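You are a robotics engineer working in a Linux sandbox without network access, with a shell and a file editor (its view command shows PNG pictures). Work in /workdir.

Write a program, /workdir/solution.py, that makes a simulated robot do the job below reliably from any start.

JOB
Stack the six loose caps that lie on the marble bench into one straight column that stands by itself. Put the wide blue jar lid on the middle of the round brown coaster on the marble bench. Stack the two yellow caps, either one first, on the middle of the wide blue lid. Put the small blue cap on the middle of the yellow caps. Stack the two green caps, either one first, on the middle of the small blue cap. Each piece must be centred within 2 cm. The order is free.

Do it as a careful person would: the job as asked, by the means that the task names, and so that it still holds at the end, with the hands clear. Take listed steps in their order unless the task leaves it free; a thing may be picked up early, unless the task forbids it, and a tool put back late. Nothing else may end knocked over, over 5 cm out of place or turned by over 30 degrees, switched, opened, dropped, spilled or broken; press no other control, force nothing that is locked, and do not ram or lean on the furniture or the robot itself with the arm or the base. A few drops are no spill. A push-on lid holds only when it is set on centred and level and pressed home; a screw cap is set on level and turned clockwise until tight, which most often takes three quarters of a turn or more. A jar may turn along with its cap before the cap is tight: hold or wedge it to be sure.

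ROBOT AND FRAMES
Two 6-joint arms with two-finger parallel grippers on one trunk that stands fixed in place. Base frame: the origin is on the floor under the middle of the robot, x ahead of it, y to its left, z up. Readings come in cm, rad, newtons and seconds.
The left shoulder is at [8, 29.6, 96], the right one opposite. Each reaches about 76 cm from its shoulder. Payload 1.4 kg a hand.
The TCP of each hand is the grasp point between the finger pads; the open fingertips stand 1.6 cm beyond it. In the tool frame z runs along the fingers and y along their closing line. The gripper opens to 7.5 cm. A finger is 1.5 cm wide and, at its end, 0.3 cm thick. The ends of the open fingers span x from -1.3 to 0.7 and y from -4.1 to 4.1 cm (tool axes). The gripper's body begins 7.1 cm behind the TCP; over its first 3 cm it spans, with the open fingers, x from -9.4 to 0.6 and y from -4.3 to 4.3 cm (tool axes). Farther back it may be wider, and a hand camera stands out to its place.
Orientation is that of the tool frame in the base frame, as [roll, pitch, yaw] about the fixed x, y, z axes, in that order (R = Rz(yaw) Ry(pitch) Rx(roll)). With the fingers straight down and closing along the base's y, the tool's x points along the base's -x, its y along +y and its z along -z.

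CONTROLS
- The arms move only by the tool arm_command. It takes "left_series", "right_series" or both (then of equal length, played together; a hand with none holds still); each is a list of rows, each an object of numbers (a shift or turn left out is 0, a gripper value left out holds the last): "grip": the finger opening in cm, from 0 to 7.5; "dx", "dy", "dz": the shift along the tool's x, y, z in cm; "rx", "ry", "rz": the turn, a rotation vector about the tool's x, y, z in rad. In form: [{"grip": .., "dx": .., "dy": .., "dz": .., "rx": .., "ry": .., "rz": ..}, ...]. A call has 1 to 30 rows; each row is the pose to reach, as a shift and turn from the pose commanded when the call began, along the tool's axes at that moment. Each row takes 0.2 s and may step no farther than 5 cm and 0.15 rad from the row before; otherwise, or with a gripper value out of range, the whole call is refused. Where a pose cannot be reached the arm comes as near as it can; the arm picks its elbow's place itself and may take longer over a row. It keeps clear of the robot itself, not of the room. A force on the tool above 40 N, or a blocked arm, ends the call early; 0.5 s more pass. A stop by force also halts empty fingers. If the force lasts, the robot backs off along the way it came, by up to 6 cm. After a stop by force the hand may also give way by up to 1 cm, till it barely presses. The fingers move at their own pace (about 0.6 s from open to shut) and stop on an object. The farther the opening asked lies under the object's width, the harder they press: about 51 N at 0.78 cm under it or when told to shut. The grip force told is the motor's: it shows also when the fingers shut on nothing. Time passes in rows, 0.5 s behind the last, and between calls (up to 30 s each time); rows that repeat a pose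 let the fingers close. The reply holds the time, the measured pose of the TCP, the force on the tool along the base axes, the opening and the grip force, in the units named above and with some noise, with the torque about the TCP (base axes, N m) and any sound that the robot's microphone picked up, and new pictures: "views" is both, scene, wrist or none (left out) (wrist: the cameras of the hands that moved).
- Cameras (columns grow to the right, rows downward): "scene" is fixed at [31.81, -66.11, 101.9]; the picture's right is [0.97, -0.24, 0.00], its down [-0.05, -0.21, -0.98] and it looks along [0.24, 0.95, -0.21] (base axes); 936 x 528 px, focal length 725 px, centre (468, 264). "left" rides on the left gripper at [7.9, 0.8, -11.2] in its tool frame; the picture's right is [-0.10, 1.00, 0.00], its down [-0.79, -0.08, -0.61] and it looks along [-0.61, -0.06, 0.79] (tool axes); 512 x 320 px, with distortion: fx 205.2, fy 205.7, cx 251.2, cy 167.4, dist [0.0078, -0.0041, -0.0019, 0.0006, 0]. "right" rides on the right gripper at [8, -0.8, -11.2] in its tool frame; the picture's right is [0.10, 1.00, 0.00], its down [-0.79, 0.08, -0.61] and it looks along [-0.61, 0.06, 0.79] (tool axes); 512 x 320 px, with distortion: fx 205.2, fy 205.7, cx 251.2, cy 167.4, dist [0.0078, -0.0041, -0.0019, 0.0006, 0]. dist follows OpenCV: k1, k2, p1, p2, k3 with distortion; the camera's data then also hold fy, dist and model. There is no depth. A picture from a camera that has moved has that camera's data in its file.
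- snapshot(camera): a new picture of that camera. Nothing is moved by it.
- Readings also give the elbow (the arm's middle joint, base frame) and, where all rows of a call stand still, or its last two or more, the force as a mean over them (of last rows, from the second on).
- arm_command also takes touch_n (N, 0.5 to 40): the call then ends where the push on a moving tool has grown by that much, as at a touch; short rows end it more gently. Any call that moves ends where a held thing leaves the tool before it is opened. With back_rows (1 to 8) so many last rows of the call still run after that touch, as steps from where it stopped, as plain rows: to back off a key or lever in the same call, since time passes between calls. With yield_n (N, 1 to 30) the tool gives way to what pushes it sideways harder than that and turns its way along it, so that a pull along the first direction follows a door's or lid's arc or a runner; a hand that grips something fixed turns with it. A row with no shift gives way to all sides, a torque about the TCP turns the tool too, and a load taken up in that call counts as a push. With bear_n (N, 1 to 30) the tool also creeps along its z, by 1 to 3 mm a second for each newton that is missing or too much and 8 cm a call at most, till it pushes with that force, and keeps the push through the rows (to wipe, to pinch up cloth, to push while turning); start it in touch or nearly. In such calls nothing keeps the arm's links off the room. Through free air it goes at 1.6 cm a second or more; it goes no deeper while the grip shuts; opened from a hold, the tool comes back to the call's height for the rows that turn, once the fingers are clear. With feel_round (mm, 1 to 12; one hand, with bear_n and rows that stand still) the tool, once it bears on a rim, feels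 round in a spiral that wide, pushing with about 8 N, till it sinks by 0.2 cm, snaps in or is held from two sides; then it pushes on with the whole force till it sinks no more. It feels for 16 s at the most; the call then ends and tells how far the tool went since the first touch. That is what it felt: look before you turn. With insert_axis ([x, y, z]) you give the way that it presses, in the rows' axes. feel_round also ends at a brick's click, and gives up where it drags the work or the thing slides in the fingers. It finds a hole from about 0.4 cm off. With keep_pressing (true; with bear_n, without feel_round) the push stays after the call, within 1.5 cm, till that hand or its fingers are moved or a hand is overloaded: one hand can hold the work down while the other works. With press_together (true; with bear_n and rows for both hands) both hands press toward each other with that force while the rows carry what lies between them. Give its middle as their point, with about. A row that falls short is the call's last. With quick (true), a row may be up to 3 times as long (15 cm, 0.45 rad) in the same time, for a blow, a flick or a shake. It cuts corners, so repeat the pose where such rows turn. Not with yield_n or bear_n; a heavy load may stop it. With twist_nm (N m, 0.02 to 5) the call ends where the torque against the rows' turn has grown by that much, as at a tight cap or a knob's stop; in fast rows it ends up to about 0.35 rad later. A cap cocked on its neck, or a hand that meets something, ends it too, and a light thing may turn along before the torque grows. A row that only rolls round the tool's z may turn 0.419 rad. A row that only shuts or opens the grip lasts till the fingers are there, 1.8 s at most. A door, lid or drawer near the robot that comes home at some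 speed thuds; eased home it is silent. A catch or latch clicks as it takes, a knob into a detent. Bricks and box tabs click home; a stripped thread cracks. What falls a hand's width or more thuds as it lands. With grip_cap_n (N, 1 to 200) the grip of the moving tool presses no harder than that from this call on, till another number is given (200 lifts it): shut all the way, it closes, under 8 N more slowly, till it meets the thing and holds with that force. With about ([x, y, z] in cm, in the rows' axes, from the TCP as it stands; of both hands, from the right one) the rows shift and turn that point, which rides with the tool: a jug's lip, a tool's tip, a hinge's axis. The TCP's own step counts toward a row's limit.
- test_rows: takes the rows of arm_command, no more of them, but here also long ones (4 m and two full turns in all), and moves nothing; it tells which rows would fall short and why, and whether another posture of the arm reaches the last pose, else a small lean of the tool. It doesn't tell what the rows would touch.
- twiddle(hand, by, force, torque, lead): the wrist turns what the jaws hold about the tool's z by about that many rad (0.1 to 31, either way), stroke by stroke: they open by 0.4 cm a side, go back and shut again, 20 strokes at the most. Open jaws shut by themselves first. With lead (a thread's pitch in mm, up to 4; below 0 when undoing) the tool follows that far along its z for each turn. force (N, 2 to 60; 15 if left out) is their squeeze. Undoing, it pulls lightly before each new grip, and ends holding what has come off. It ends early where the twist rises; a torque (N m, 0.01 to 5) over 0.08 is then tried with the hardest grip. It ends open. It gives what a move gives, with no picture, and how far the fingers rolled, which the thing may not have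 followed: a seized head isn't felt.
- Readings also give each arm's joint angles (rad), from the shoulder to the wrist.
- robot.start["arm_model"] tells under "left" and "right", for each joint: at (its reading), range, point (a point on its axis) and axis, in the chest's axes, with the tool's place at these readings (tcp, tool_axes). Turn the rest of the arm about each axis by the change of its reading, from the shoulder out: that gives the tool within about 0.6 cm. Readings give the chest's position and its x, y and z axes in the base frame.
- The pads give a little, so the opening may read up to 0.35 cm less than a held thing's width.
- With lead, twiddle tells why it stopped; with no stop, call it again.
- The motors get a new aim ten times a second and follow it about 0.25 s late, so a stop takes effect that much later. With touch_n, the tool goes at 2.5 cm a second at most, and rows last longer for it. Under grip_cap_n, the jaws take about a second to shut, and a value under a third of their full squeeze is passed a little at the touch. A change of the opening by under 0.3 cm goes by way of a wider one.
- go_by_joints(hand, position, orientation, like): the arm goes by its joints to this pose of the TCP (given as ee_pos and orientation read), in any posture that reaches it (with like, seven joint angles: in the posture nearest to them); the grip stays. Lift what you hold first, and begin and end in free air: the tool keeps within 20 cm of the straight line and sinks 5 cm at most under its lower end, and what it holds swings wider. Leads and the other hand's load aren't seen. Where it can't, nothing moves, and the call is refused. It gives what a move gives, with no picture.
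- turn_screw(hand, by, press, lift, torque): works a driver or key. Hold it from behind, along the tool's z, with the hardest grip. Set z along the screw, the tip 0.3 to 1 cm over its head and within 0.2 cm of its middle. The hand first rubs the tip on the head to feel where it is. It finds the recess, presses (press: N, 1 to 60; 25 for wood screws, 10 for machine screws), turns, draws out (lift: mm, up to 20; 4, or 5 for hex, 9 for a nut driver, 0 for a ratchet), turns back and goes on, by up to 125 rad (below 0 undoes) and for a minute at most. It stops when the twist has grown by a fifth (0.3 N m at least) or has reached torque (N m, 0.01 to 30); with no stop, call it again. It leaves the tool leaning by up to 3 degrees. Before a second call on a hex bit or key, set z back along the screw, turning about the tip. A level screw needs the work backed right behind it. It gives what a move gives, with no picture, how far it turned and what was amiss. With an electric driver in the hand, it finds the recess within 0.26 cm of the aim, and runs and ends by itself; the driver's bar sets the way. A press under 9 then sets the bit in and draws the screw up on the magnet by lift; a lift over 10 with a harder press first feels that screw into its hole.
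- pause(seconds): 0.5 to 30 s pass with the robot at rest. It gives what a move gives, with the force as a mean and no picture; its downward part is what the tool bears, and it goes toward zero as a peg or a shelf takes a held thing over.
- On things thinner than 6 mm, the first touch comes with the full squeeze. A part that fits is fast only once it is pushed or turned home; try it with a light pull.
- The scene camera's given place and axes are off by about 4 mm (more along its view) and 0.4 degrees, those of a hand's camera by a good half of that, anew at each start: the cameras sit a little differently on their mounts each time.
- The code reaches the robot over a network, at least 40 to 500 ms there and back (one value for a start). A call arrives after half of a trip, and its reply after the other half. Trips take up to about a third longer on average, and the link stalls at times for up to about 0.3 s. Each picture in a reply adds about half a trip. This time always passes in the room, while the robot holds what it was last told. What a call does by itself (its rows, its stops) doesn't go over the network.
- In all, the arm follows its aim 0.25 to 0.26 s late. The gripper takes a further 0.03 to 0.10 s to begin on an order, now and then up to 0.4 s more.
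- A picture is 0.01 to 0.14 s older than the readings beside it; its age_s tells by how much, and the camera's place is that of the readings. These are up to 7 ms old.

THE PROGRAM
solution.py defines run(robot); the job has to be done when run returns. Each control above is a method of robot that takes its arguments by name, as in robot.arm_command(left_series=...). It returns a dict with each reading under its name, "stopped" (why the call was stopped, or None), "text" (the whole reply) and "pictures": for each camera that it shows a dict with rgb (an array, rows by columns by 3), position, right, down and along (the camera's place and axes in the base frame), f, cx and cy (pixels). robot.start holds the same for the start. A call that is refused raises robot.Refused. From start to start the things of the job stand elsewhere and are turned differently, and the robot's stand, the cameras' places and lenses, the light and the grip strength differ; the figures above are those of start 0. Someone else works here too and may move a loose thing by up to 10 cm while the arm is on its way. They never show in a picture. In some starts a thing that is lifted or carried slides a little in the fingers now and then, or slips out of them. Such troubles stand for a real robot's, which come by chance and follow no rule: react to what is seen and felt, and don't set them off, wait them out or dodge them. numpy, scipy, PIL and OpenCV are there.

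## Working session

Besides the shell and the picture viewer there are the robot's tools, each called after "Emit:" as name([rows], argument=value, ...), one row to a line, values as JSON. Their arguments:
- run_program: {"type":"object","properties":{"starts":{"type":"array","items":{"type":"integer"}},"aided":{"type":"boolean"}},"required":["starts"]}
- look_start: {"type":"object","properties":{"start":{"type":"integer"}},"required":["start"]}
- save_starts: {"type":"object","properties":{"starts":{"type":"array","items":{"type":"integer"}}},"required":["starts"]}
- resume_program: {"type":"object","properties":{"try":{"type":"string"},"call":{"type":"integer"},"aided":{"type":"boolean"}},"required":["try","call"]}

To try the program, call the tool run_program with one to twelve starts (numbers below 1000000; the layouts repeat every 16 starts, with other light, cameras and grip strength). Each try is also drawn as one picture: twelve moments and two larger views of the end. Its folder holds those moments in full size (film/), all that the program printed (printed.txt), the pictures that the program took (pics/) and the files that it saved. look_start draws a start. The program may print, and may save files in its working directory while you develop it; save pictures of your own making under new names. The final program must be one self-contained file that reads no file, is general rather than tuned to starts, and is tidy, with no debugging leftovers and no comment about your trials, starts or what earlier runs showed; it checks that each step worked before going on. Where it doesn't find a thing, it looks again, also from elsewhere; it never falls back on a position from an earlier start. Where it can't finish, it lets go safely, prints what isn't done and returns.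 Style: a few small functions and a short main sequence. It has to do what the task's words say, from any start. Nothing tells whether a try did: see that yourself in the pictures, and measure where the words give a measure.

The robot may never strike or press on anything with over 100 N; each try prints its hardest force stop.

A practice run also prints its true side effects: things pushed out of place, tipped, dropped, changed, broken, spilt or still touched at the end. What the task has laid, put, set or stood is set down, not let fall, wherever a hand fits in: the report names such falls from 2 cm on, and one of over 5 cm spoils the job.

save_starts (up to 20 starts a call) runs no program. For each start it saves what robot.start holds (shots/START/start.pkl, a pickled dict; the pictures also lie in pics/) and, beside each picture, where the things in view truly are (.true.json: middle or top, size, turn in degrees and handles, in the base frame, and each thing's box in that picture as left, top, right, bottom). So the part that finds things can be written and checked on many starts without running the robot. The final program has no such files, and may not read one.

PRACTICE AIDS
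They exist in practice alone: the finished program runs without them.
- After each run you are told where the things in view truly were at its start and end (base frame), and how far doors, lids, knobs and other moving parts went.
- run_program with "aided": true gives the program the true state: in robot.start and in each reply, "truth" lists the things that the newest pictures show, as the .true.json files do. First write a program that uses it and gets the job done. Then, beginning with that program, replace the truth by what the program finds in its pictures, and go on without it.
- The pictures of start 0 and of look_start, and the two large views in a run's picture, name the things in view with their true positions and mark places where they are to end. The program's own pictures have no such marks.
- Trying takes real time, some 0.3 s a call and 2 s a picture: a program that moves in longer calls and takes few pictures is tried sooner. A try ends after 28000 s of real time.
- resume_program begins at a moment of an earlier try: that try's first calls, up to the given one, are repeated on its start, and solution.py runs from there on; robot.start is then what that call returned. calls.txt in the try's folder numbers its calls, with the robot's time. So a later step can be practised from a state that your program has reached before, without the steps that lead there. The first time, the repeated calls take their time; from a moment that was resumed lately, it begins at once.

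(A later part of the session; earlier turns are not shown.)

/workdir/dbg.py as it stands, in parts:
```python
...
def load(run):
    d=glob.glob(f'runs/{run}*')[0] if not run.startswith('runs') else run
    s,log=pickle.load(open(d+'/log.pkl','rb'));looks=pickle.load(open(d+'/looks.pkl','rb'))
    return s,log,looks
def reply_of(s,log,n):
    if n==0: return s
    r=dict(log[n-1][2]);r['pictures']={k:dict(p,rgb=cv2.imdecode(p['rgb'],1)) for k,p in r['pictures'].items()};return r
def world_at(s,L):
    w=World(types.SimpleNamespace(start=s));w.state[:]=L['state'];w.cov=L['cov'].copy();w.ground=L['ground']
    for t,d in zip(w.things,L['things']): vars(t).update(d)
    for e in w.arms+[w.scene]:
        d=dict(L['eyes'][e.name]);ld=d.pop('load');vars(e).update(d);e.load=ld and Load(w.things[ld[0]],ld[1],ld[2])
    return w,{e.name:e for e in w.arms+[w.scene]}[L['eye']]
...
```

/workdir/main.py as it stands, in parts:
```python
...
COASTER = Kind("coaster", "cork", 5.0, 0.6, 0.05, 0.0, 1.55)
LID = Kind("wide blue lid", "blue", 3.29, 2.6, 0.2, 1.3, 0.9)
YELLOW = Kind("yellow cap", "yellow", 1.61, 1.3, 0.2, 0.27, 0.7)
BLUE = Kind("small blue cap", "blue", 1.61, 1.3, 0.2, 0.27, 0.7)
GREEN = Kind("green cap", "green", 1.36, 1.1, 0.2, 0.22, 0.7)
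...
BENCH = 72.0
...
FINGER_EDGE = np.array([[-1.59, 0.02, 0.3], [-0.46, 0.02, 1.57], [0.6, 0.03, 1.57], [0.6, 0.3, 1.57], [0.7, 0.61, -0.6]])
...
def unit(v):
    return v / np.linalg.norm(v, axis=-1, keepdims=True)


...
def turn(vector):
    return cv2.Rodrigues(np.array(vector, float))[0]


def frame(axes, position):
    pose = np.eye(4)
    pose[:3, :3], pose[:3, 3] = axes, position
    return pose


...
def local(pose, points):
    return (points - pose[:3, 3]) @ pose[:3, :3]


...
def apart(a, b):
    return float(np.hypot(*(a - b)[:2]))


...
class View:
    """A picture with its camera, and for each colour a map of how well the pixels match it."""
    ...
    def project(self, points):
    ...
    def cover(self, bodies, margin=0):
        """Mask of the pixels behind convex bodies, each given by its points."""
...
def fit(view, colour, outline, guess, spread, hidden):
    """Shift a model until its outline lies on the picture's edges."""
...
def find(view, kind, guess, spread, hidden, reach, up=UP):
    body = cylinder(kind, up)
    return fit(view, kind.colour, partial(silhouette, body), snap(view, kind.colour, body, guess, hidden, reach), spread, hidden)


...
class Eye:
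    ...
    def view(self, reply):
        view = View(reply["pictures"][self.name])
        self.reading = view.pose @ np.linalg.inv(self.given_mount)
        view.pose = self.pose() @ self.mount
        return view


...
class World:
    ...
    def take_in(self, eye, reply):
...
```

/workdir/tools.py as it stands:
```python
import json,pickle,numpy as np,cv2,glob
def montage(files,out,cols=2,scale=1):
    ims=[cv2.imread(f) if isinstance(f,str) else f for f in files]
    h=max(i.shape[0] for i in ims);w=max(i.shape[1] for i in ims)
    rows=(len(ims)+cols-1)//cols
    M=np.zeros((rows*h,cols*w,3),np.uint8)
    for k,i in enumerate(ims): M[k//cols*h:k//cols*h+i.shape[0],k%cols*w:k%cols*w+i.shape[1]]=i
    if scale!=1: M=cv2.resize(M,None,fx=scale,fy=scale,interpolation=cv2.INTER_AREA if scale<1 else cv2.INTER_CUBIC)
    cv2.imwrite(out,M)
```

View /workdir/runs/010_start7/film.png

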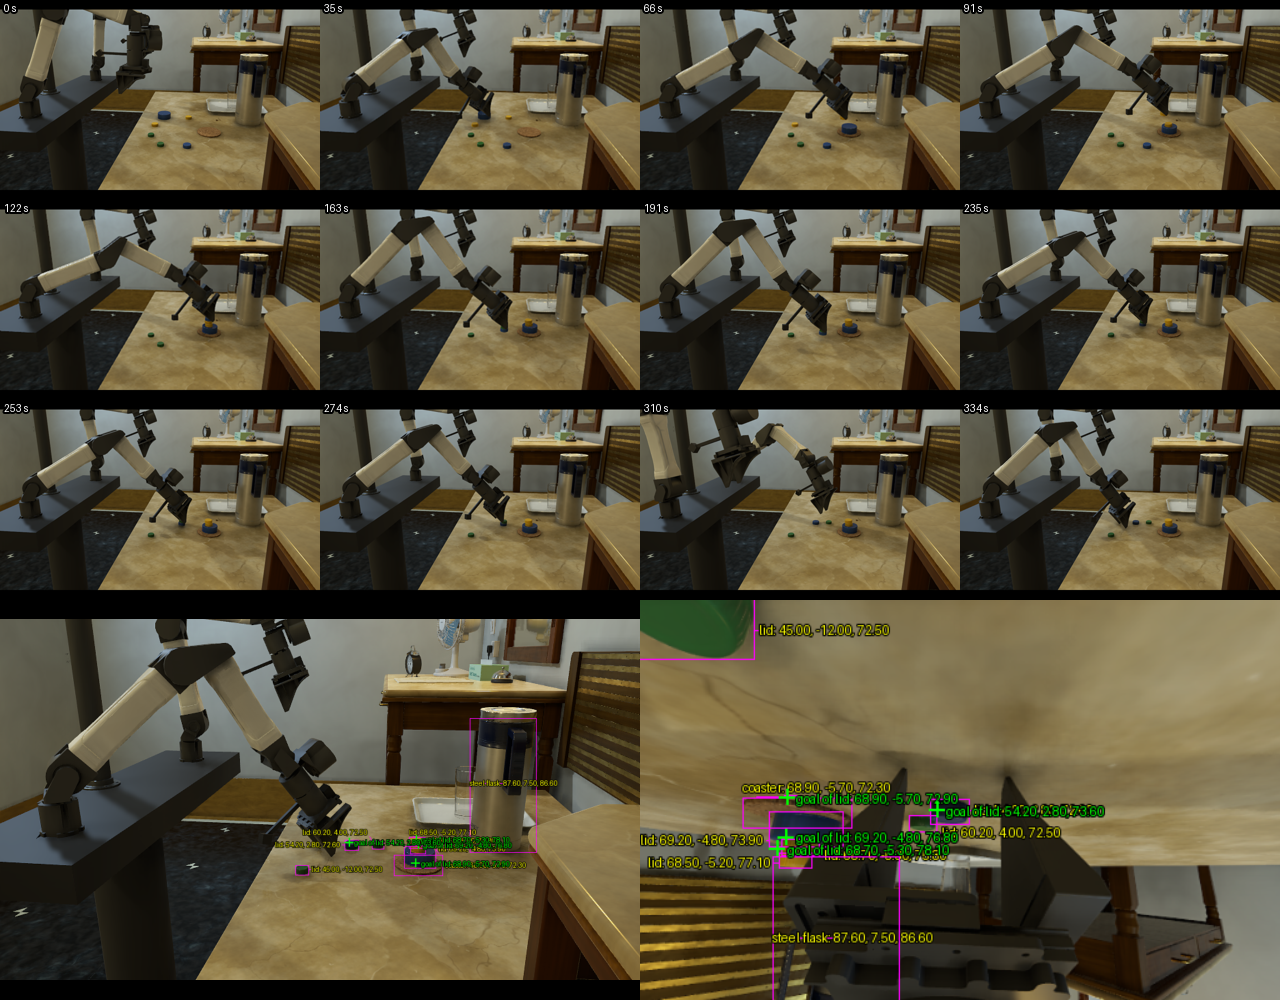

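```bash
cd /workdir && sed -n '1,30p;104,160p;238,282p' runs/010_start7/trace.txt | cut -c1-200
```

```text
  look#0 scene CLYYBGG    found C[69.25 -4.74 72.3 ] found L[48.39 11.   73.3 ] found Y[60.47 10.98 72.65] found Y[45.36 -0.19 72.65] found B[ 60.31 -19.2   72.65] found G[ 50.26 -19.2   72.55] found 
  look#6 left CLYYBGG [43.65  3.28 91.17]   
  look#8 left C.YYBGG [43.31  3.47 86.36]   
CAL left [ 0.56  0.46 -1.37] [ 0.06  0.17  0.52 -0.04  0.18 -0.61] mount [  7.56   0.74 -10.75]
  look#12 right CLYYBGG [ 42.02 -11.75  90.57]   
  look#14 right CLYYBGG [ 42.17 -11.48  85.58]   
CAL right [-1.33  2.28  3.78] [-0.1   0.11  0.28  0.9   0.12 -0.5 ] mount [  7.88  -0.86 -11.35]
PICK #14 t=25.3 wide blue lid [48.03 10.46 73.3 ] right tilt 49 swing 0
    grip#16 7.5 -> 7.51
  look#17 scene CLYYBGG    
  look#18 right .LY.... [45.42  8.07 78.12]   
    mv#19 miss [1. 1. 1.] q3 1.68
  look#20 right .LY.... [46.23  9.02 76.96]   
    mv#21 miss [-1.  1.  0.] q3 1.59
  look#22 right .LY.... [47.33  9.89 74.65]   
    grip#23 0.0 -> 6.45
  look#25 right .^Y.... [47.32  9.88 76.63] load [ 0.71 -0.    1.32] pitch 50 w 6.45 est-true [-0.09  0.44  0.13] tilt 0 
SET #25 [68.82 -5.34 73.9 ] tilt 50 swing 0
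  look#27 scene C^YYBGG    
  look#28 right C^Y.... [66.34 -6.33 79.02] load [0.75 0.   1.28] pitch 50 w 6.45 est-true [ 0.1   0.35 -0.08] tilt 0 
    mv#29 miss [ 0. -0.  1.] q3 1.02
  look#30 right C^..... [67.14 -5.94 77.27] load [ 0.74 -0.    1.28] pitch 50 w 6.45 est-true [ 0.11  0.44 -0.02] tilt 1 
    mv#31 miss [1. 1. 1.] q3 0.96
  look#32 right C^..... [67.75 -5.69 76.16] load [ 0.73 -0.01  1.27] pitch 50 w 6.45 est-true [ 0.12  0.38 -0.02] tilt 1 
    mv#33 miss [-1. -1. -2.] q3 0.87
    grip#34 7.5 -> 7.51
  look#37 scene CLYYBGG    
  look#38 right CLY.... [65.38 -6.64 79.61]   
MAP 2 C[68.91 -5.38 72.3 ] L[69.01 -5.2  73.9 ] Y[60.03 10.45 72.65] Y[44.93 -0.7  72.65] B[ 60.   -19.76  72.65] G[ 49.97 -19.81  72.55] G[ 44.96 -11.79  72.55]
PICK #38 t=49.4 yellow cap [60.03 10.45 72.65] right tilt 49 swing 0
    grip#121 0.0 -> 2.62
  look#123 right C....^G [ 49.37 -19.88  75.6 ] load [0.39 0.01 1.23] pitch 49 w 2.62 est-true [ 0.23  0.49 -0.  ] tilt 0 
SET #123 [68.92 -5.13 79.67] tilt 49 swing 0
  look#125 scene CLY.B^G    
  look#126 right .LY.B^. [66.12 -6.2  84.45] load [0.35 0.02 1.29] pitch 49 w 2.62 est-true [0.21 0.6  0.15] tilt 0 
    mv#127 miss [2. 2. 1.] q3 1.00
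  look#128 right CLY.B^. [66.9  -5.93 82.7 ] load [0.32 0.01 1.35] pitch 49 w 2.62 est-true [0.25 0.68 0.18] tilt 0 
    mv#129 miss [1. 2. 1.] q3 0.96
  look#130 right CLY.B^. [67.44 -5.66 81.51] load [0.32 0.01 1.35] pitch 49 w 2.62 est-true [0.3  0.64 0.09] tilt 0 
    mv#131 miss [ 1. -1. -0.] q3 0.88
    grip#132 5.1 -> 5.13
  look#135 scene CLY.BGG    
  look#136 right CLyybG. [64.88 -6.64 85.12]   found L[69.8  -4.03 73.53]
MAP 2 C[69.06 -5.19 72.3 ] L[69.8  -4.03 73.53] Y[68.9  -5.36 75.88] Y[68.68 -5.32 77.17] B[68.87 -5.21 78.47] G[68.87 -4.65 79.67] G[ 45.01 -11.52  72.55]
PICK #136 t=149.3 green cap [68.87 -4.65 79.67] right tilt 49 swing 0
    grip#138 5.1 -> 5.13
  look#139 scene C.Y.BGG    
  look#140 right ..YybG. [66.36 -5.62 84.81]   found Y[69.25 -4.41 75.56]
    mv#141 miss [-1. -1.  1.] q3 0.95
  look#142 right C.Y.bG. [67.2  -5.23 82.53]   
    mv#143 miss [-1.  1. -1.] q3 0.84
  look#144 right C.Y.bG. [68.14 -4.84 80.84]   
    grip#145 0.0 -> 3.02
  look#147 right C.Y.!^. [68.04 -4.85 82.88] load [ 0.31 -0.11  1.23] pitch 49 w 3.02 est-true [0.25 0.61 0.14] tilt 0 
SET #147 [ 61.01 -11.86  72.55] tilt 49 swing 0
  look#150 scene C.YY!^G    
  look#151 right c...!^. [ 58.09 -12.65  77.  ] load [ 0.36 -0.06  1.11] pitch 49 w 3.02 est-true [ 0.07  0.47 -0.21] tilt 0 
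    mv#152 miss [0. 0. 1.] q3 1.71
  look#153 right C...B^. [ 59.31 -12.28  75.42] load [ 0.35 -0.05  1.12] pitch 49 w 3.02 est-true [ 0.12  0.56 -0.18] tilt 0 found B[ 61.67 -11.37  72.66]
    mv#154 miss [-1.  0. -1.] q3 1.66
  look#155 right C...b^. [ 60.   -12.15  74.64] load [ 0.3  -0.06  1.13] pitch 49 w 3.02 est-true [ 0.15  0.5  -0.23] tilt 0 
    mv#156 miss [ -8.  -4. -11.] q3 1.61
    mv#157 miss [-3. -1. -2.] q3 1.66
    mv#158 miss [ -6.  -1. -10.] q3 1.62
    mv#159 miss [-3. -2. -2.] q3 1.66
    mv#160 miss [ -6.  -1. -10.] q3 1.62
    mv#161 miss [-2. -0. -2.] q3 1.67
    mv#162 miss [ -7.  -3. -10.] q3 1.61
    mv#163 miss [-2.  0. -2.] q3 1.66
    mv#164 miss [ -5.  -3. -10.] q3 1.62
    mv#165 miss [-2.  1. -1.] q3 1.66
MISHAP 165 the green cap does not line up with its place
  look#168 scene C.YYb^G    
  look#169 right C...b^. [ 58.09 -12.8   76.45] load [ 0.25 -0.05  1.03] pitch 49 w 3.02 est-true [ 0.16  0.64 -0.13] tilt 2 
SET #169 [61.01  4.14 72.55] tilt 49 swing 0
  look#172 scene C.YY!^G    
  look#173 right CLYYB^. [57.93  2.15 75.89] load [ 0.1  -0.08  1.3 ] pitch 49 w 3.02 est-true [ 0.23  0.75 -0.07] tilt 3 found B[60.29  3.87 72.65]
MISHAP 173 the small blue cap is not where it was
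  look#176 scene C.YY.^G    
  look#177 right CLYYb^. [55.98  0.96 77.62] load [ 0.07 -0.08  1.39] pitch 49 w 3.02 est-true [ 0.33  0.69 -0.1 ] tilt 4 
SET #177 [ 61.01 -11.86  72.55] tilt 49 swing 0
  look#179 scene C.YY.^G    
  look#180 right c...!^. [ 57.66 -12.99  76.77] load [ 0.16 -0.05  1.19] pitch 49 w 3.02 est-true [ 0.31  0.4  -0.14] tilt 2 
MISHAP 180 the small blue cap is not where it was
  look#183 scene C.YY!^G    
  look#184 right C...!^. [ 55.73 -13.49  78.97] load [ 0.16 -0.12  1.17] pitch 49 w 3.02 est-true [ 0.27  0.44 -0.24] tilt 3 
SET #184 [ 61.01 -11.86  72.55] tilt 49 swing 0
  look#268 scene C.YY!^G    
  look#269 right CLYY!^. [57.62  2.02 75.72] load [-0.27 -0.01  1.37] pitch 49 w 3.05 est-true [0.54 0.84 0.09] tilt 3 
MISHAP 269 there is no place for the green cap
    grip#270 5.6 -> 5.64
  look#273 scene C.YYB!G    
  look#274 right C.YYBG. [54.94  0.3  76.4 ]   found G[58.25  1.98 73.92]
PICK #274 t=273.6 green cap [58.25  1.98 73.92] left tilt 31 swing 0
    grip#278 5.1 -> 5.1
  look#279 scene C.YYBGG    
  look#280 left CLYYBG. [56.1   3.56 78.81]   
    mv#281 miss [ 0. -1.  0.] q3 1.03
  look#282 left CLYYBG. [56.73  2.7  76.97]   
    mv#283 miss [ 1.  1. -1.] q3 0.92
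  look#284 left CLYYBG. [57.64  2.06 75.22]   
    grip#285 0.0 -> 2.7
  look#287 left ..YYB^. [57.73  2.06 77.09] load [ 0.04 -0.11  1.07] pitch 31 w 2.7 est-true [0.23 0.33 0.25] tilt 12 found B[54.27  3.34 72.65]
SET #287 [61.01  4.14 72.55] tilt 31 swing -0
  look#289 scene C.YYB^G    
  look#290 left CL..B^. [58.49  5.35 77.04] load [ 0.04 -0.11  1.07] pitch 31 w 2.7 est-true [0.3  0.54 0.2 ] tilt 11 
    mv#291 miss [ 3. -0.  4.] q3 0.89
  look#292 left CL..B^. [59.32  5.02 75.22] load [-0.   -0.02  1.45] pitch 31 w 2.7 est-true [ 0.57  0.49 -0.13] tilt 11 
    mv#293 miss [1. 1. 0.] q3 0.84
  look#294 left CL..B^. [59.8   4.75 74.62] load [-0.26  0.    1.84] pitch 31 w 2.7 est-true [ 0.96  0.25 -0.43] tilt 11 
    mv#295 miss [-3.  1. -1.] q3 0.81
    mv#296 miss [ 4. -1.  5.] q3 0.91
    mv#297 miss [-1. -1. -1.] q3 0.83
    grip#298 5.1 -> 5.1
  look#301 scene C.YYBGG    
  look#302 left CLY.BG. [57.23  6.02 78.79]   
MAP 4 C[69.24 -5.39 72.29] L[69.53 -4.53 73.86] Y[69.07 -4.98 75.87] Y[68.82 -4.97 77.21] B[54.43  3.3  72.65] G[60.52  4.5  72.53] G[ 45.15 -11.56  72.55]
PICK #302 t=310.0 small blue cap [54.43  3.3  72.65] right tilt 49 swing -0
    grip#306 5.6 -> 5.64
  look#307 scene C.YYBGG    
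  look#308 right C.YYBG. [50.35  0.48 74.38]   
    mv#309 miss [22. 17. 20.] q3 1.68
  look#310 right CLYYBG. [50.53  0.53 73.76]   
  !! 311 arm_command stopped in row 5 (right hand): the force on the tool passed its limit at 40 N (the readings are from after the stop); the commanded pose is now the measured one []
MISHAP 311 the right arm stopped: stopped in row 5 (right hand): the force on the tool passed its limit at 40 N (the readings are from after the stop); the commanded pose is now the measured one
    grip#312 5.6 -> 5.64
  look#315 scene C.YYBGG    
  look#316 right C.YYBG. [47.79 -1.33 74.42]   
PICK #316 t=331.0 small blue cap [54.44  3.33 72.65] right tilt 49 swing 0
  !! 318 arm_command stopped in row 4 (right hand): the force on the tool passed its limit at 40 N (the readings are from after the stop); the commanded pose is now the measured one []
MISHAP 318 the right arm stopped: stopped in row 4 (right hand): the force on the tool passed its limit at 40 N (the readings are from after the stop); the commanded pose is now the measured one
END 334.2 cpu 11
```

```bash
cd /workdir && python3 dbg.py 010_start7 134 135 136
```

```text
Traceback (most recent call last):
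  File "/workdir/dbg.py", line 46, in <module>
    L=next(l for l in looks if l['n']==n);w,eye=world_at(s,L);print('look',n,eye.name)
StopIteration
```

```bash
cd /workdir && python3 dbg.py 010_start7 135 136 144
```

```text
look 135 scene
    wide blue lid guess [69.31 -4.87 73.87] fit-guess [ 0.35  2.82 -0.89] vis 0.78 agr 1.00 reach 5 depth 1.027
    coaster guess [69.05 -5.12 72.3 ] fit-guess [0.08 0.   0.02] vis 0.69 agr 0.70 reach 5 depth 1.000
    yellow cap guess [68.89 -5.28 75.88] fit-guess [ 0.16  2.26 -0.68] vis 0.47 agr 1.00 reach 5 depth 1.022
    yellow cap guess [68.67 -5.24 77.17] fit-guess [ 0.07 -0.05 -0.28] vis 0.05 agr 1.00 reach 5 depth 1.000
    small blue cap guess [68.87 -5.13 78.47] fit-guess [ 0.13  2.67 -0.75] vis 0.52 agr 1.00 reach 5 depth 1.026
    green cap guess [68.93 -5.04 79.67] fit-guess [ 0.1   2.78 -0.86] vis 1.00 agr 0.95 reach 9 depth 1.028
    green cap guess [ 45.01 -11.47  72.55] fit-guess [-0.38  2.55 -1.18] vis 1.00 agr 1.00 reach 5 depth 1.027
  -> XXX.XXX
look 136 right
    wide blue lid guess [69.34 -4.88 73.87] fit-guess [ 0.25  0.87 -0.16] vis 0.81 agr 0.92 reach 5 depth 1.031
    coaster guess [69.07 -5.14 72.3 ] fit-guess [-0.2   0.02  0.22] vis 0.44 agr 0.61 reach 5 depth 0.990
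    yellow cap guess [68.91 -5.29 75.88] fit-guess [ 0.07  0.73 -0.01] vis 0.56 agr 0.83 reach 5 depth 1.020
    yellow cap guess [68.69 -5.26 77.17] fit-guess [ 0.31  0.71 -1.31] vis 0.72 agr 0.85 reach 5 depth 1.037
    small blue cap guess [68.87 -5.15 78.47] fit-guess [ 0.48  0.95 -0.28] vis 0.64 agr 0.93 reach 5 depth 1.046
    green cap guess [68.86 -4.94 79.67] fit-guess [-0.01  0.37  0.03] vis 1.00 agr 0.95 reach 11 depth 1.008
    wide blue lid guess [68.49 -4.57 73.3 ] fit-guess [1.05 0.41 0.44] vis 1.00 agr 0.80 reach 33 depth 1.058
    wide blue lid guess [67.79 -4.92 73.9 ] fit-guess [ 1.75  0.76 -0.16] vis 1.00 agr 0.80 reach 35 depth 1.106
    yellow cap guess [71.91 -2.7  72.65] fit-guess [ 0.85 -2.32  1.3 ] vis 0.23 agr 0.67 reach 13 depth 0.986
    yellow cap guess [71.09 -3.11 73.25] fit-guess [ 1.04 -2.42  1.15] vis 0.22 agr 0.57 reach 14 depth 0.992
    small blue cap guess [78.69  0.41 72.65] fit-guess [-9.14 -4.59  5.41] vis 0.38 agr 1.00 reach 9 depth 0.649
    small blue cap guess [67.91 -4.89 78.47] fit-guess [ 1.24  0.51 -1.34] vis 0.53 agr 0.50 reach 16 depth 1.081
  -> XX---X.
look 144 right
    wide blue lid guess [69.85 -4.03 73.52] fit-guess [-0.1  -0.17  0.25] vis 0.22 agr 1.00 reach 10 depth 0.989
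    coaster guess [69.06 -5.17 72.3 ] fit-guess [ 0.01 -0.1  -0.02] vis 0.48 agr 0.58 reach 5 depth 0.997
    yellow cap guess [69.22 -4.46 75.65] fit-guess [-0.21 -0.24  0.24] vis 0.58 agr 0.89 reach 5 depth 0.980
    yellow cap guess [68.69 -5.32 77.17] fit-guess [ 0.14  0.7  -0.58] vis 0.14 agr 0.89 reach 5 depth 1.032
    small blue cap guess [68.86 -5.21 78.47] fit-guess [ 0.42  0.84 -0.16] vis 0.62 agr 1.00 reach 5 depth 1.051
    green cap guess [68.83 -4.62 79.66] fit-guess [ 0.08 -0.05  0.02] vis 1.00 agr 0.91 reach 5 depth 1.003
    small blue cap guess [67.78 -5.   78.47] fit-guess [ 1.51  0.65 -0.17] vis 1.00 agr 0.69 reach 19 depth 1.122
  -> X.X.-X.
```

View /workdir/v/a.png

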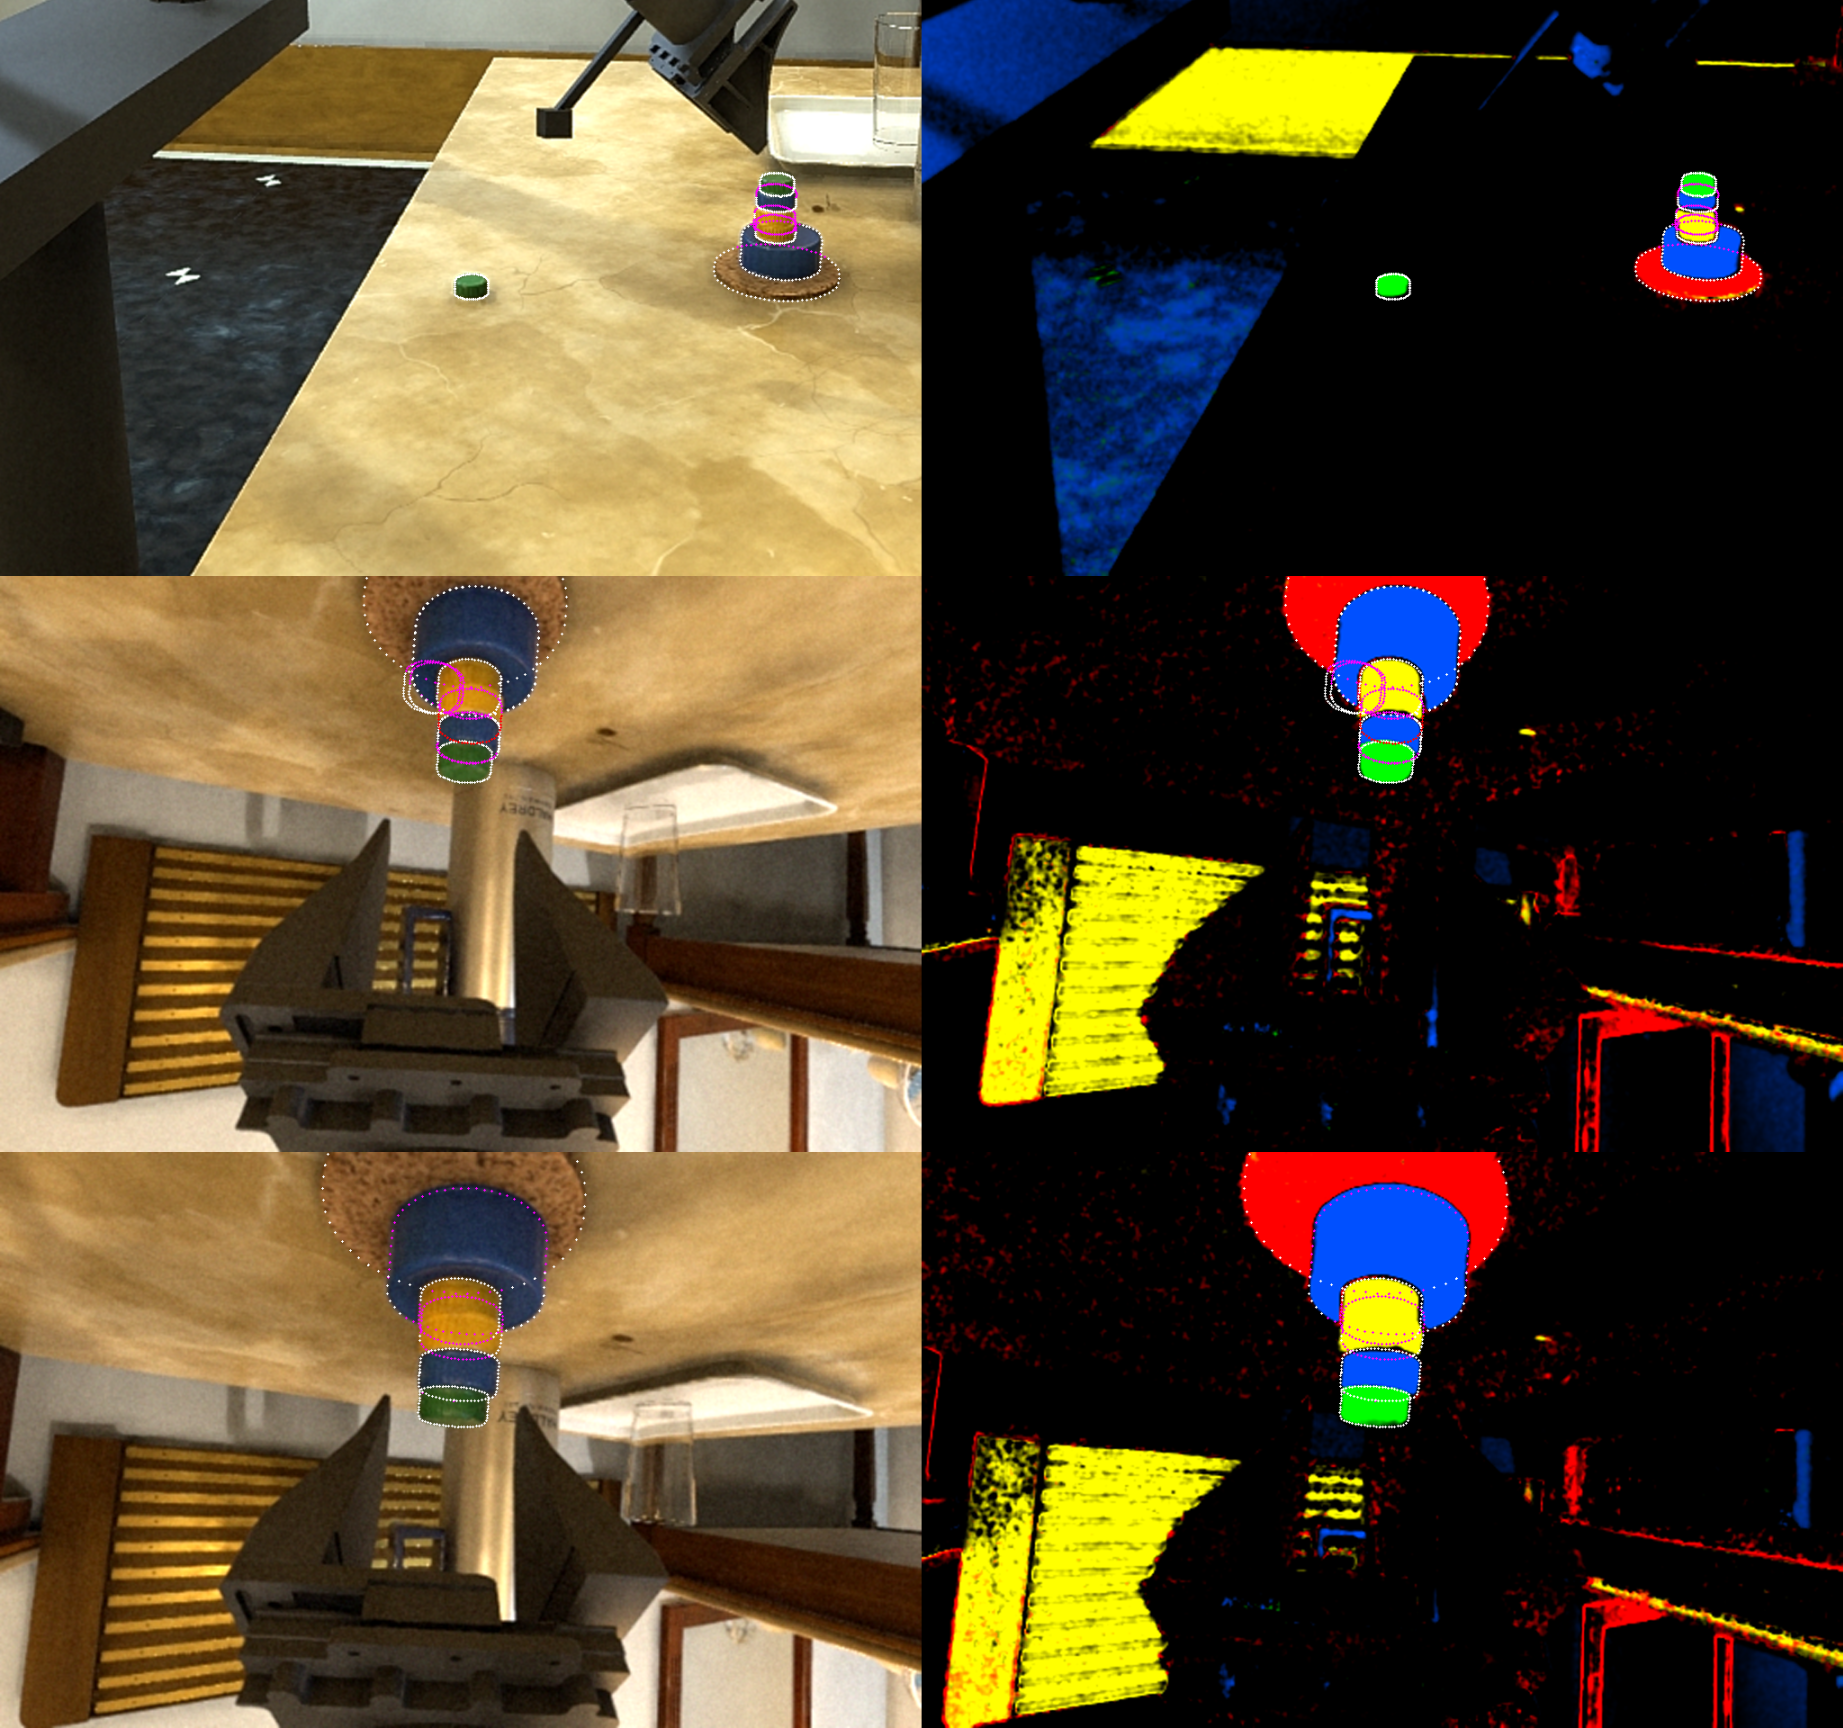

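```bash
cd /workdir && cat > tr.py <<'EOF'
"""tr.py RUN : how the things truly moved"""
import sys
from dbg import *
s,log,looks=load(sys.argv[1])
a,b=(int(x) for x in sys.argv[2:4]) if len(sys.argv)>3 else (0,9999)
if len(sys.argv)==3: print(s['truth'][0])
prev={}
def key(t): return (t['name'],round(max(t['size']),1), t.get('id'))
P=[np.array(t['centre']) for t in s['truth'] if t['name'] in('lid','coaster')]
N='L C Y1 Y2 B G1 G2'.split();T=[0]*7
size=[max(t['size']) for t in s['truth'] if t['name'] in('lid','coaster')]
for n,(name,k,r) in enumerate(log,1):
    tr=[t for t in r.get('truth',[]) if t['name'] in('lid','coaster')]
    used=set();out=[]
    pairs=sorted((np.linalg.norm(P[i]-t['centre'])+(100 if abs(max(t['size'])-size[i])>.3 else 0),i,j) for i in range(7) for j,t in enumerate(tr))
    ui=set()
    for d,i,j in pairs:
        if i in ui or j in used: continue
        ui.add(i);used.add(j);t=tr[j]
        if d>.12 or abs(t['tilt']-T[i])>2:
            out.append(f"{N[i]}{np.array(t['centre'])} t{t['tilt']}");P[i]=np.array(t['centre']);T[i]=t['tilt']
    if out and a<=n<=b: print(n,k.get('camera'),' '.join(out))
EOF
python3 tr.py 010_start7 1 | head -48
```

```text
{'name': 'lid', 'centre': [48.0, 10.0, 73.3], 'size': [6.6, 6.5, 2.6], 'yaw': -90.0, 'tilt': 0, 'foot_top_z': [72.0, 74.6]}
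23 None L[48.  10.1 73.4] t0
24 None L[47.8  9.8 75.2] t0
26 None L[66.7 -6.5 77.7] t1
29 None L[67.5 -6.2 75.9] t1
31 None L[68.1 -5.9 74.8] t1
33 None L[68.9 -5.6 74. ] t1
47 None Y1[59.9 10.1 72.7] t0
48 None Y1[59.6  9.8 74. ] t1
50 None Y1[59.3  9.5 73.9] t2
51 None Y1[66.4 -6.7 79.3] t1
54 None Y1[67.6 -6.3 78.1] t1
56 None Y1[68.1 -6.1 76.7] t0
58 None L[69.  -5.6 73.9] t0 Y1[68.5 -6.  75.9] t0
60 None L[68.9 -5.5 73.9] t0
73 None Y2[44.9 -1.1 74.7] t0
75 None Y2[66.4 -6.5 80.9] t0
78 None Y2[67.3 -6.3 79.2] t0
80 None Y2[67.9 -6.1 78.2] t0
82 None Y2[68.2 -6.  77.2] t0
96 None B[ 60.  -20.2  72.7] t0
97 None B[ 59.6 -20.3  74.4] t1
99 None B[ 59.4 -20.3  74.7] t1
100 None B[66.5 -6.5 82. ] t0
103 None B[67.3 -6.2 80.5] t0
105 None B[67.9 -6.1 79.3] t0
107 None L[69.1 -5.5 73.9] t0 Y1[68.7 -5.9 75.8] t0 Y2[68.4 -5.9 77.1] t0 B[68.5 -5.8 78.5] t0
108 None B[68.5 -5.9 78.4] t0
121 None G2[ 50.  -20.1  72.6] t0
122 None G2[ 49.8 -20.2  74.5] t0
124 None G2[66.6 -6.5 83.2] t0
127 None G2[67.4 -6.3 81.4] t0
129 None G2[67.9 -6.  80.3] t0
131 None Y2[68.6 -5.8 77.1] t0 L[69.3 -5.4 73.9] t0 Y1[68.9 -5.8 75.8] t0 B[68.7 -5.8 78.4] t0 G2[68.6 -5.7 79.6] t0
132 None G2[68.6 -5.3 79.6] t0 Y1[68.7 -5.3 75.8] t0 L[69.2 -4.8 73.9] t0 B[68.6 -5.2 78.4] t0 Y2[68.4 -5.2 77.1] t0
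146 None B[68.4 -5.2 80.4] t0 G2[68.4 -5.4 81.6] t0
147 right B[68.5 -5.2 80.5] t0 G2[68.5 -5.3 81.7] t0
148 None B[ 58.6 -12.8  76.1] t1 G2[ 58.5 -12.9  77.3] t1
149 None B[ 58.6 -12.9  75. ] t0 G2[ 58.6 -13.   76.2] t0
152 None G2[ 59.8 -12.7  74.6] t0 B[ 59.8 -12.5  73.4] t0
154 None B[ 60.5 -12.4  72.7] t0 G2[ 60.5 -12.5  73.9] t0
156 None B[ 61.8 -12.1  72.7] t0 G2[ 61.8 -12.2  73.9] t0
157 None B[ 60.7 -12.5  72.7] t0 G2[ 60.7 -12.6  73.9] t0
158 None G2[ 61.6 -12.3  73.9] t0 B[ 61.6 -12.2  72.7] t0
159 None B[ 60.7 -12.4  72.7] t0 G2[ 60.7 -12.6  73.9] t0
160 None B[ 61.5 -12.2  72.6] t0 G2[ 61.5 -12.3  73.8] t0
161 None G2[ 60.6 -12.6  73.9] t0 B[ 60.6 -12.5  72.7] t0
162 None G2[ 61.6 -12.3  73.8] t0 B[ 61.6 -12.2  72.6] t0
```

```bash
cd /workdir && cat > tip.py <<'EOF'
"""tip.py RUN n.. : model fingertips over the picture"""
from dbg import *
s,log,looks=load(sys.argv[1]);T=[]
for n in map(int,sys.argv[2:]):
    L=next(l for l in looks if l['n']==n);w,eye=world_at(s,L);r=reply_of(s,log,n)
    v=View(r['pictures'][eye.name]);v.pose=eye.mount
    f=fit(v,'dark',partial(fingertips,eye.width),np.zeros(3),1.0,v.cover([]))
    print(n,'w',eye.width,'offset',f.centre,'agree',f.agreeing,'mount',eye.mount[:3,3],'given',eye.given_mount[:3,3])
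    z=6;x0,y0=190,105
    im=cv2.resize(np.uint8(np.clip(v.rgb[y0:y0+80,x0:x0+140,::-1]*(150/max(np.median(v.rgb.max(2)),90)),0,255)),None,fx=z,fy=z,interpolation=cv2.INTER_CUBIC)
    for side in (1,-1):
        c=v.project((FINGER_EDGE+[0,eye.width/2,0])*[1,side,1])
        cv2.polylines(im,[np.int32((c-[x0,y0]+.5)*z*16)],False,(0,255,0),1,cv2.LINE_AA,4)
    T.append(im)
montage(T,'v/a.png',2,1)
EOF
python3 tip.py 010_start7 120 130 144 147
```

```text
120 w 5.13 offset [-0.01 -0.01  0.01] agree 0.967741935483871 mount [  7.88  -0.86 -11.35] given [  7.96  -0.82 -11.18]
130 w 2.62 offset [-0.01 -0.01  0.02] agree 0.7419354838709677 mount [  7.88  -0.86 -11.35] given [  7.96  -0.82 -11.18]
144 w 5.13 offset [-0.01 -0.01  0.01] agree 1.0 mount [  7.88  -0.86 -11.35] given [  7.96  -0.82 -11.18]
147 w 3.02 offset [ 0.03 -0.01 -0.08] agree 0.8548387096774194 mount [  7.88  -0.86 -11.35] given [  7.96  -0.82 -11.18]
```

View /workdir/v/a.png

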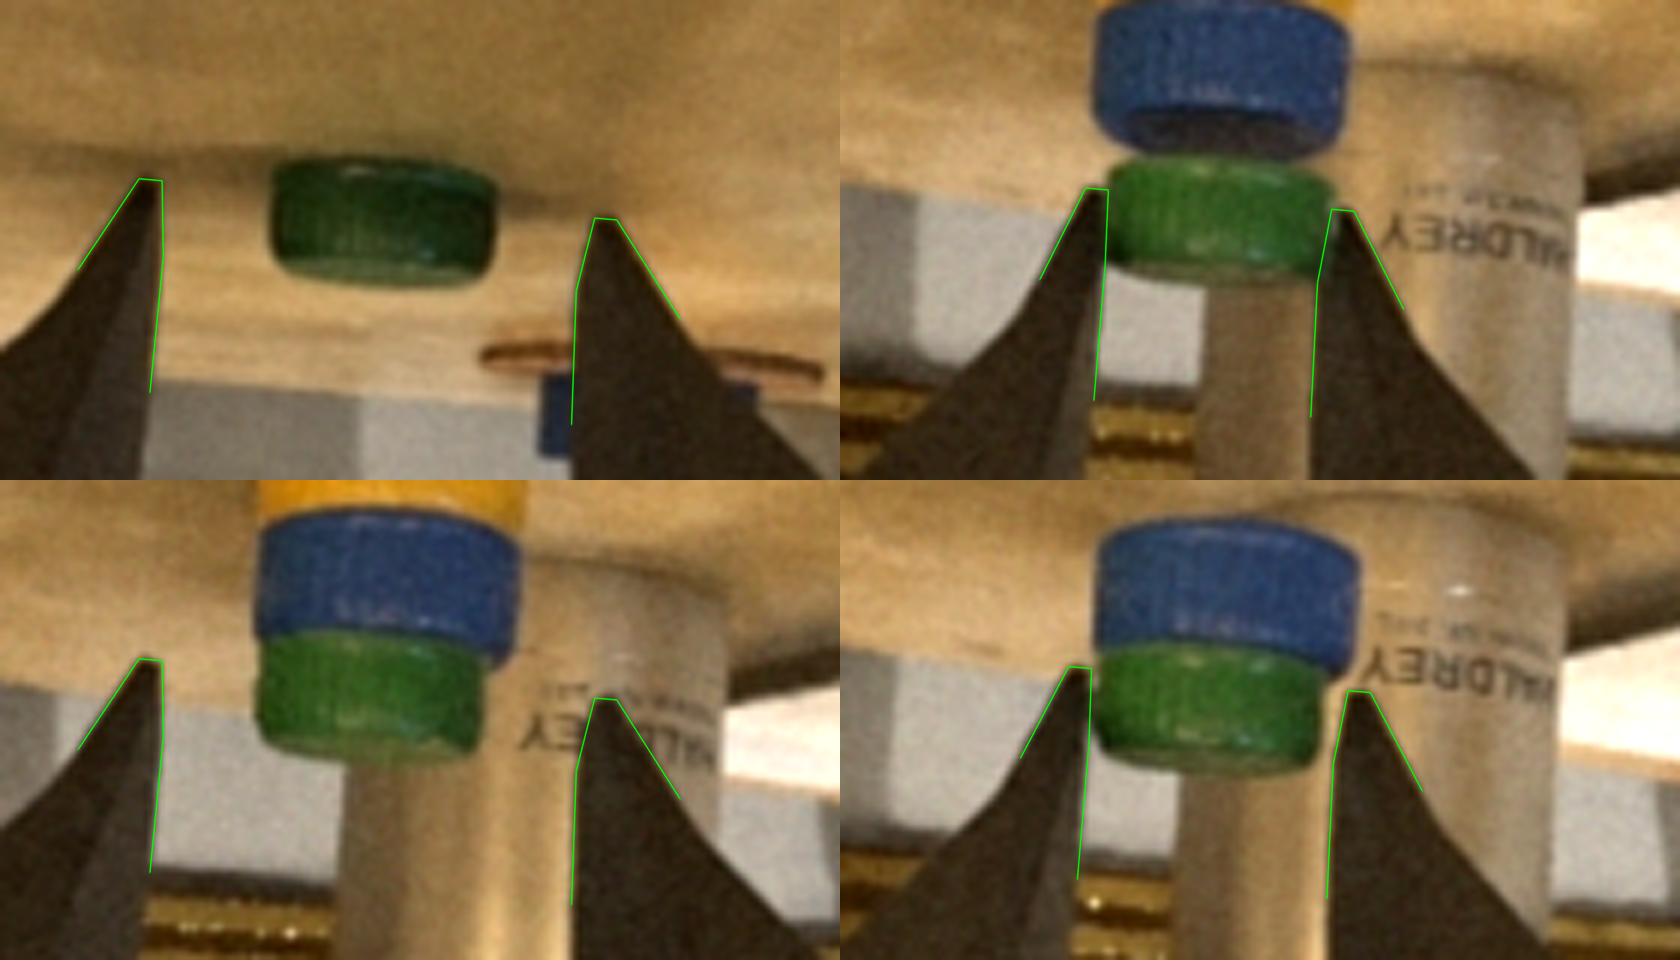

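```bash
cd /workdir && cat > t11.py <<'EOF'
"""size bias per kind: pose from bearings of true things, then depth from size"""
from dbg import *
from scipy.optimize import least_squares
KN=[LID,COASTER,YELLOW,YELLOW,BLUE,GREEN,GREEN]
for run in sorted(glob.glob('runs/009*')+glob.glob('runs/010*')):
    s,log,looks=load(run)
    P=[np.array(t['centre']) for t in s['truth'] if t['name'] in('lid','coaster')]
    for p,k in zip(P,KN): p[2]=BENCH+k.height/2
    for L in (looks[0],looks[1],looks[3]):
        w,eye=world_at(s,L);r=reply_of(s,log,L['n']);w.take_in(eye,r);v=eye.view(r)
        F=[]
        for p,k in zip(P,KN):
            t=min((t for t in w.things if t.kind is k),key=lambda t:apart(t.centre,p))
            f=find(v,k,t.centre,5,v.cover([]),5)
            F.append((f.visible>.8 and f.agreeing>.6,local(v.pose,f.centre)))
        def res(x):
            pose=frame(v.pose[:3,:3]@turn(x[:3]),v.pose[:3,3]+x[3:])
            return np.concatenate([(unit(local(pose,p))-unit(c))*v.focal[0] for p,(ok,c),k in zip(P,F,KN) if ok and k is not COASTER]+[x[3:]*.3])
        sol=least_squares(res,np.zeros(6));x=sol.x;pose=frame(v.pose[:3,:3]@turn(x[:3]),v.pose[:3,3]+x[3:])
        rat=np.array([c[2]/local(pose,p)[2] if ok else np.nan for p,(ok,c) in zip(P,F)])
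        rho=np.array([k.radius*v.focal[0]/c[2] for k,(ok,c) in zip(KN,F)])
        print(run[5:].ljust(11),eye.name.ljust(5),'%',np.round(100*(rat-1),1),'px',(1-1/rat)*rho,'rms %.2f'%np.sqrt(np.mean(sol.fun**2)))
EOF
python3 t11.py
```

```text
009_start0  scene % [3.  0.5 4.2 3.8 4.5 3.8 4.2] px [0.73 0.21 0.47 0.5  0.71 0.48 0.58] rms 0.05
009_start0  left  % [ 2.3  nan  5.4  6.8 20.5  3.   4.5] px [0.58  nan 0.47 0.7  1.02 0.24 0.3 ] rms 0.21
009_start0  right % [3.  4.5 4.6 4.  4.5 1.6 3.4] px [0.5  0.92 0.3  0.39 0.42 0.17 0.35] rms 0.04
009_start8  scene % [2.6 0.9 4.7 3.7 4.4 3.7 4.1] px [0.65 0.46 0.57 0.48 0.77 0.46 0.58] rms 0.05
009_start8  left  % [2.3 0.3 4.9 6.4 6.  2.9 nan] px [0.62 0.07 0.46 0.66 0.37 0.22  nan] rms 0.03
009_start8  right % [ 3.9 -2.6  6.5  4.6  5.1  1.9  3.5] px [ 0.61 -0.75  0.39  0.42  0.47  0.19  0.35] rms 0.06
010_start1  scene % [2.5 1.7 4.  3.6 3.7 2.7 2.8] px [0.62 0.65 0.52 0.39 0.38 0.24 0.23] rms 0.04
010_start1  left  % [ 2.1  1.8  4.7  6.2 13.1  2.6  4.8] px [0.56 0.43 0.42 0.67 0.75 0.22 0.32] rms 0.16
010_start1  right % [ 4.2 -1.7  5.1  4.6  4.3  2.   3.1] px [ 0.67 -0.42  0.32  0.43  0.4   0.2   0.31] rms 0.06
010_start2  scene % [2.8 0.9 4.3 4.  5.3 4.3 4.7] px [0.72 0.36 0.57 0.45 0.54 0.37 0.39] rms 0.06
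010_start2  left  % [1.7 2.7 4.4 5.7 4.4 2.1 3.6] px [0.45 0.61 0.41 0.61 0.29 0.17 0.24] rms 0.04
010_start2  right % [3.8 0.8 5.1 3.9 3.4 1.8 2.7] px [0.59 0.18 0.32 0.37 0.33 0.19 0.28] rms 0.07
010_start3  scene % [2.5 2.1 4.2 4.5 4.1 3.  3.7] px [0.65 1.05 0.53 0.64 0.77 0.42 0.59] rms 0.09
010_start3  left  % [ nan -0.9  4.2  6.   6.2  3.1 33.3] px [  nan -0.22  0.41  0.64  0.39  0.25  1.3 ] rms 0.42
010_start3  right % [ 3.2 -1.4  4.9  3.6  3.7  1.6  2.9] px [ 0.53 -0.37  0.31  0.35  0.34  0.16  0.28] rms 0.05
010_start5  scene % [  0.5  -7.    4.3  -9.8 -11.9  -9.9 -12.8] px [ 0.11 -3.62  0.52 -1.37 -2.12 -1.19 -1.76] rms 26.73
010_start5  left  % [nan 1.1 4.6 5.3 5.6 2.3 4.3] px [ nan 0.25 0.46 0.61 0.37 0.2  0.29] rms 0.04
010_start5  right % [4.6 nan 6.3 2.8 5.2 2.3 3.6] px [0.74  nan 0.4  0.28 0.48 0.23 0.36] rms 0.06
010_start6  scene % [2.1 1.1 4.  4.6 4.  3.3 3.8] px [0.5  0.51 0.45 0.56 0.63 0.39 0.5 ] rms 0.05
010_start6  left  % [nan 3.1 4.6 5.3 5.4 2.  4.9] px [ nan 0.63 0.44 0.58 0.35 0.16 0.31] rms 0.07
010_start6  right % [4.  6.7 5.5 3.6 4.3 1.9 3.1] px [0.64 1.36 0.35 0.34 0.4  0.19 0.31] rms 0.05
010_start7  scene % [2.7 2.2 4.4 5.  5.  3.8 3.5] px [0.5  0.72 0.39 0.47 0.57 0.34 0.34] rms 0.04
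010_start7  left  % [nan 0.1 5.1 6.3 6.5 2.9 5.7] px [ nan 0.03 0.5  0.69 0.41 0.24 0.36] rms 0.06
010_start7  right % [ 2.2  0.  18.8  4.8  5.6  2.1  4.1] px [0.38 0.   0.96 0.46 0.48 0.21 0.39] rms 0.27
```

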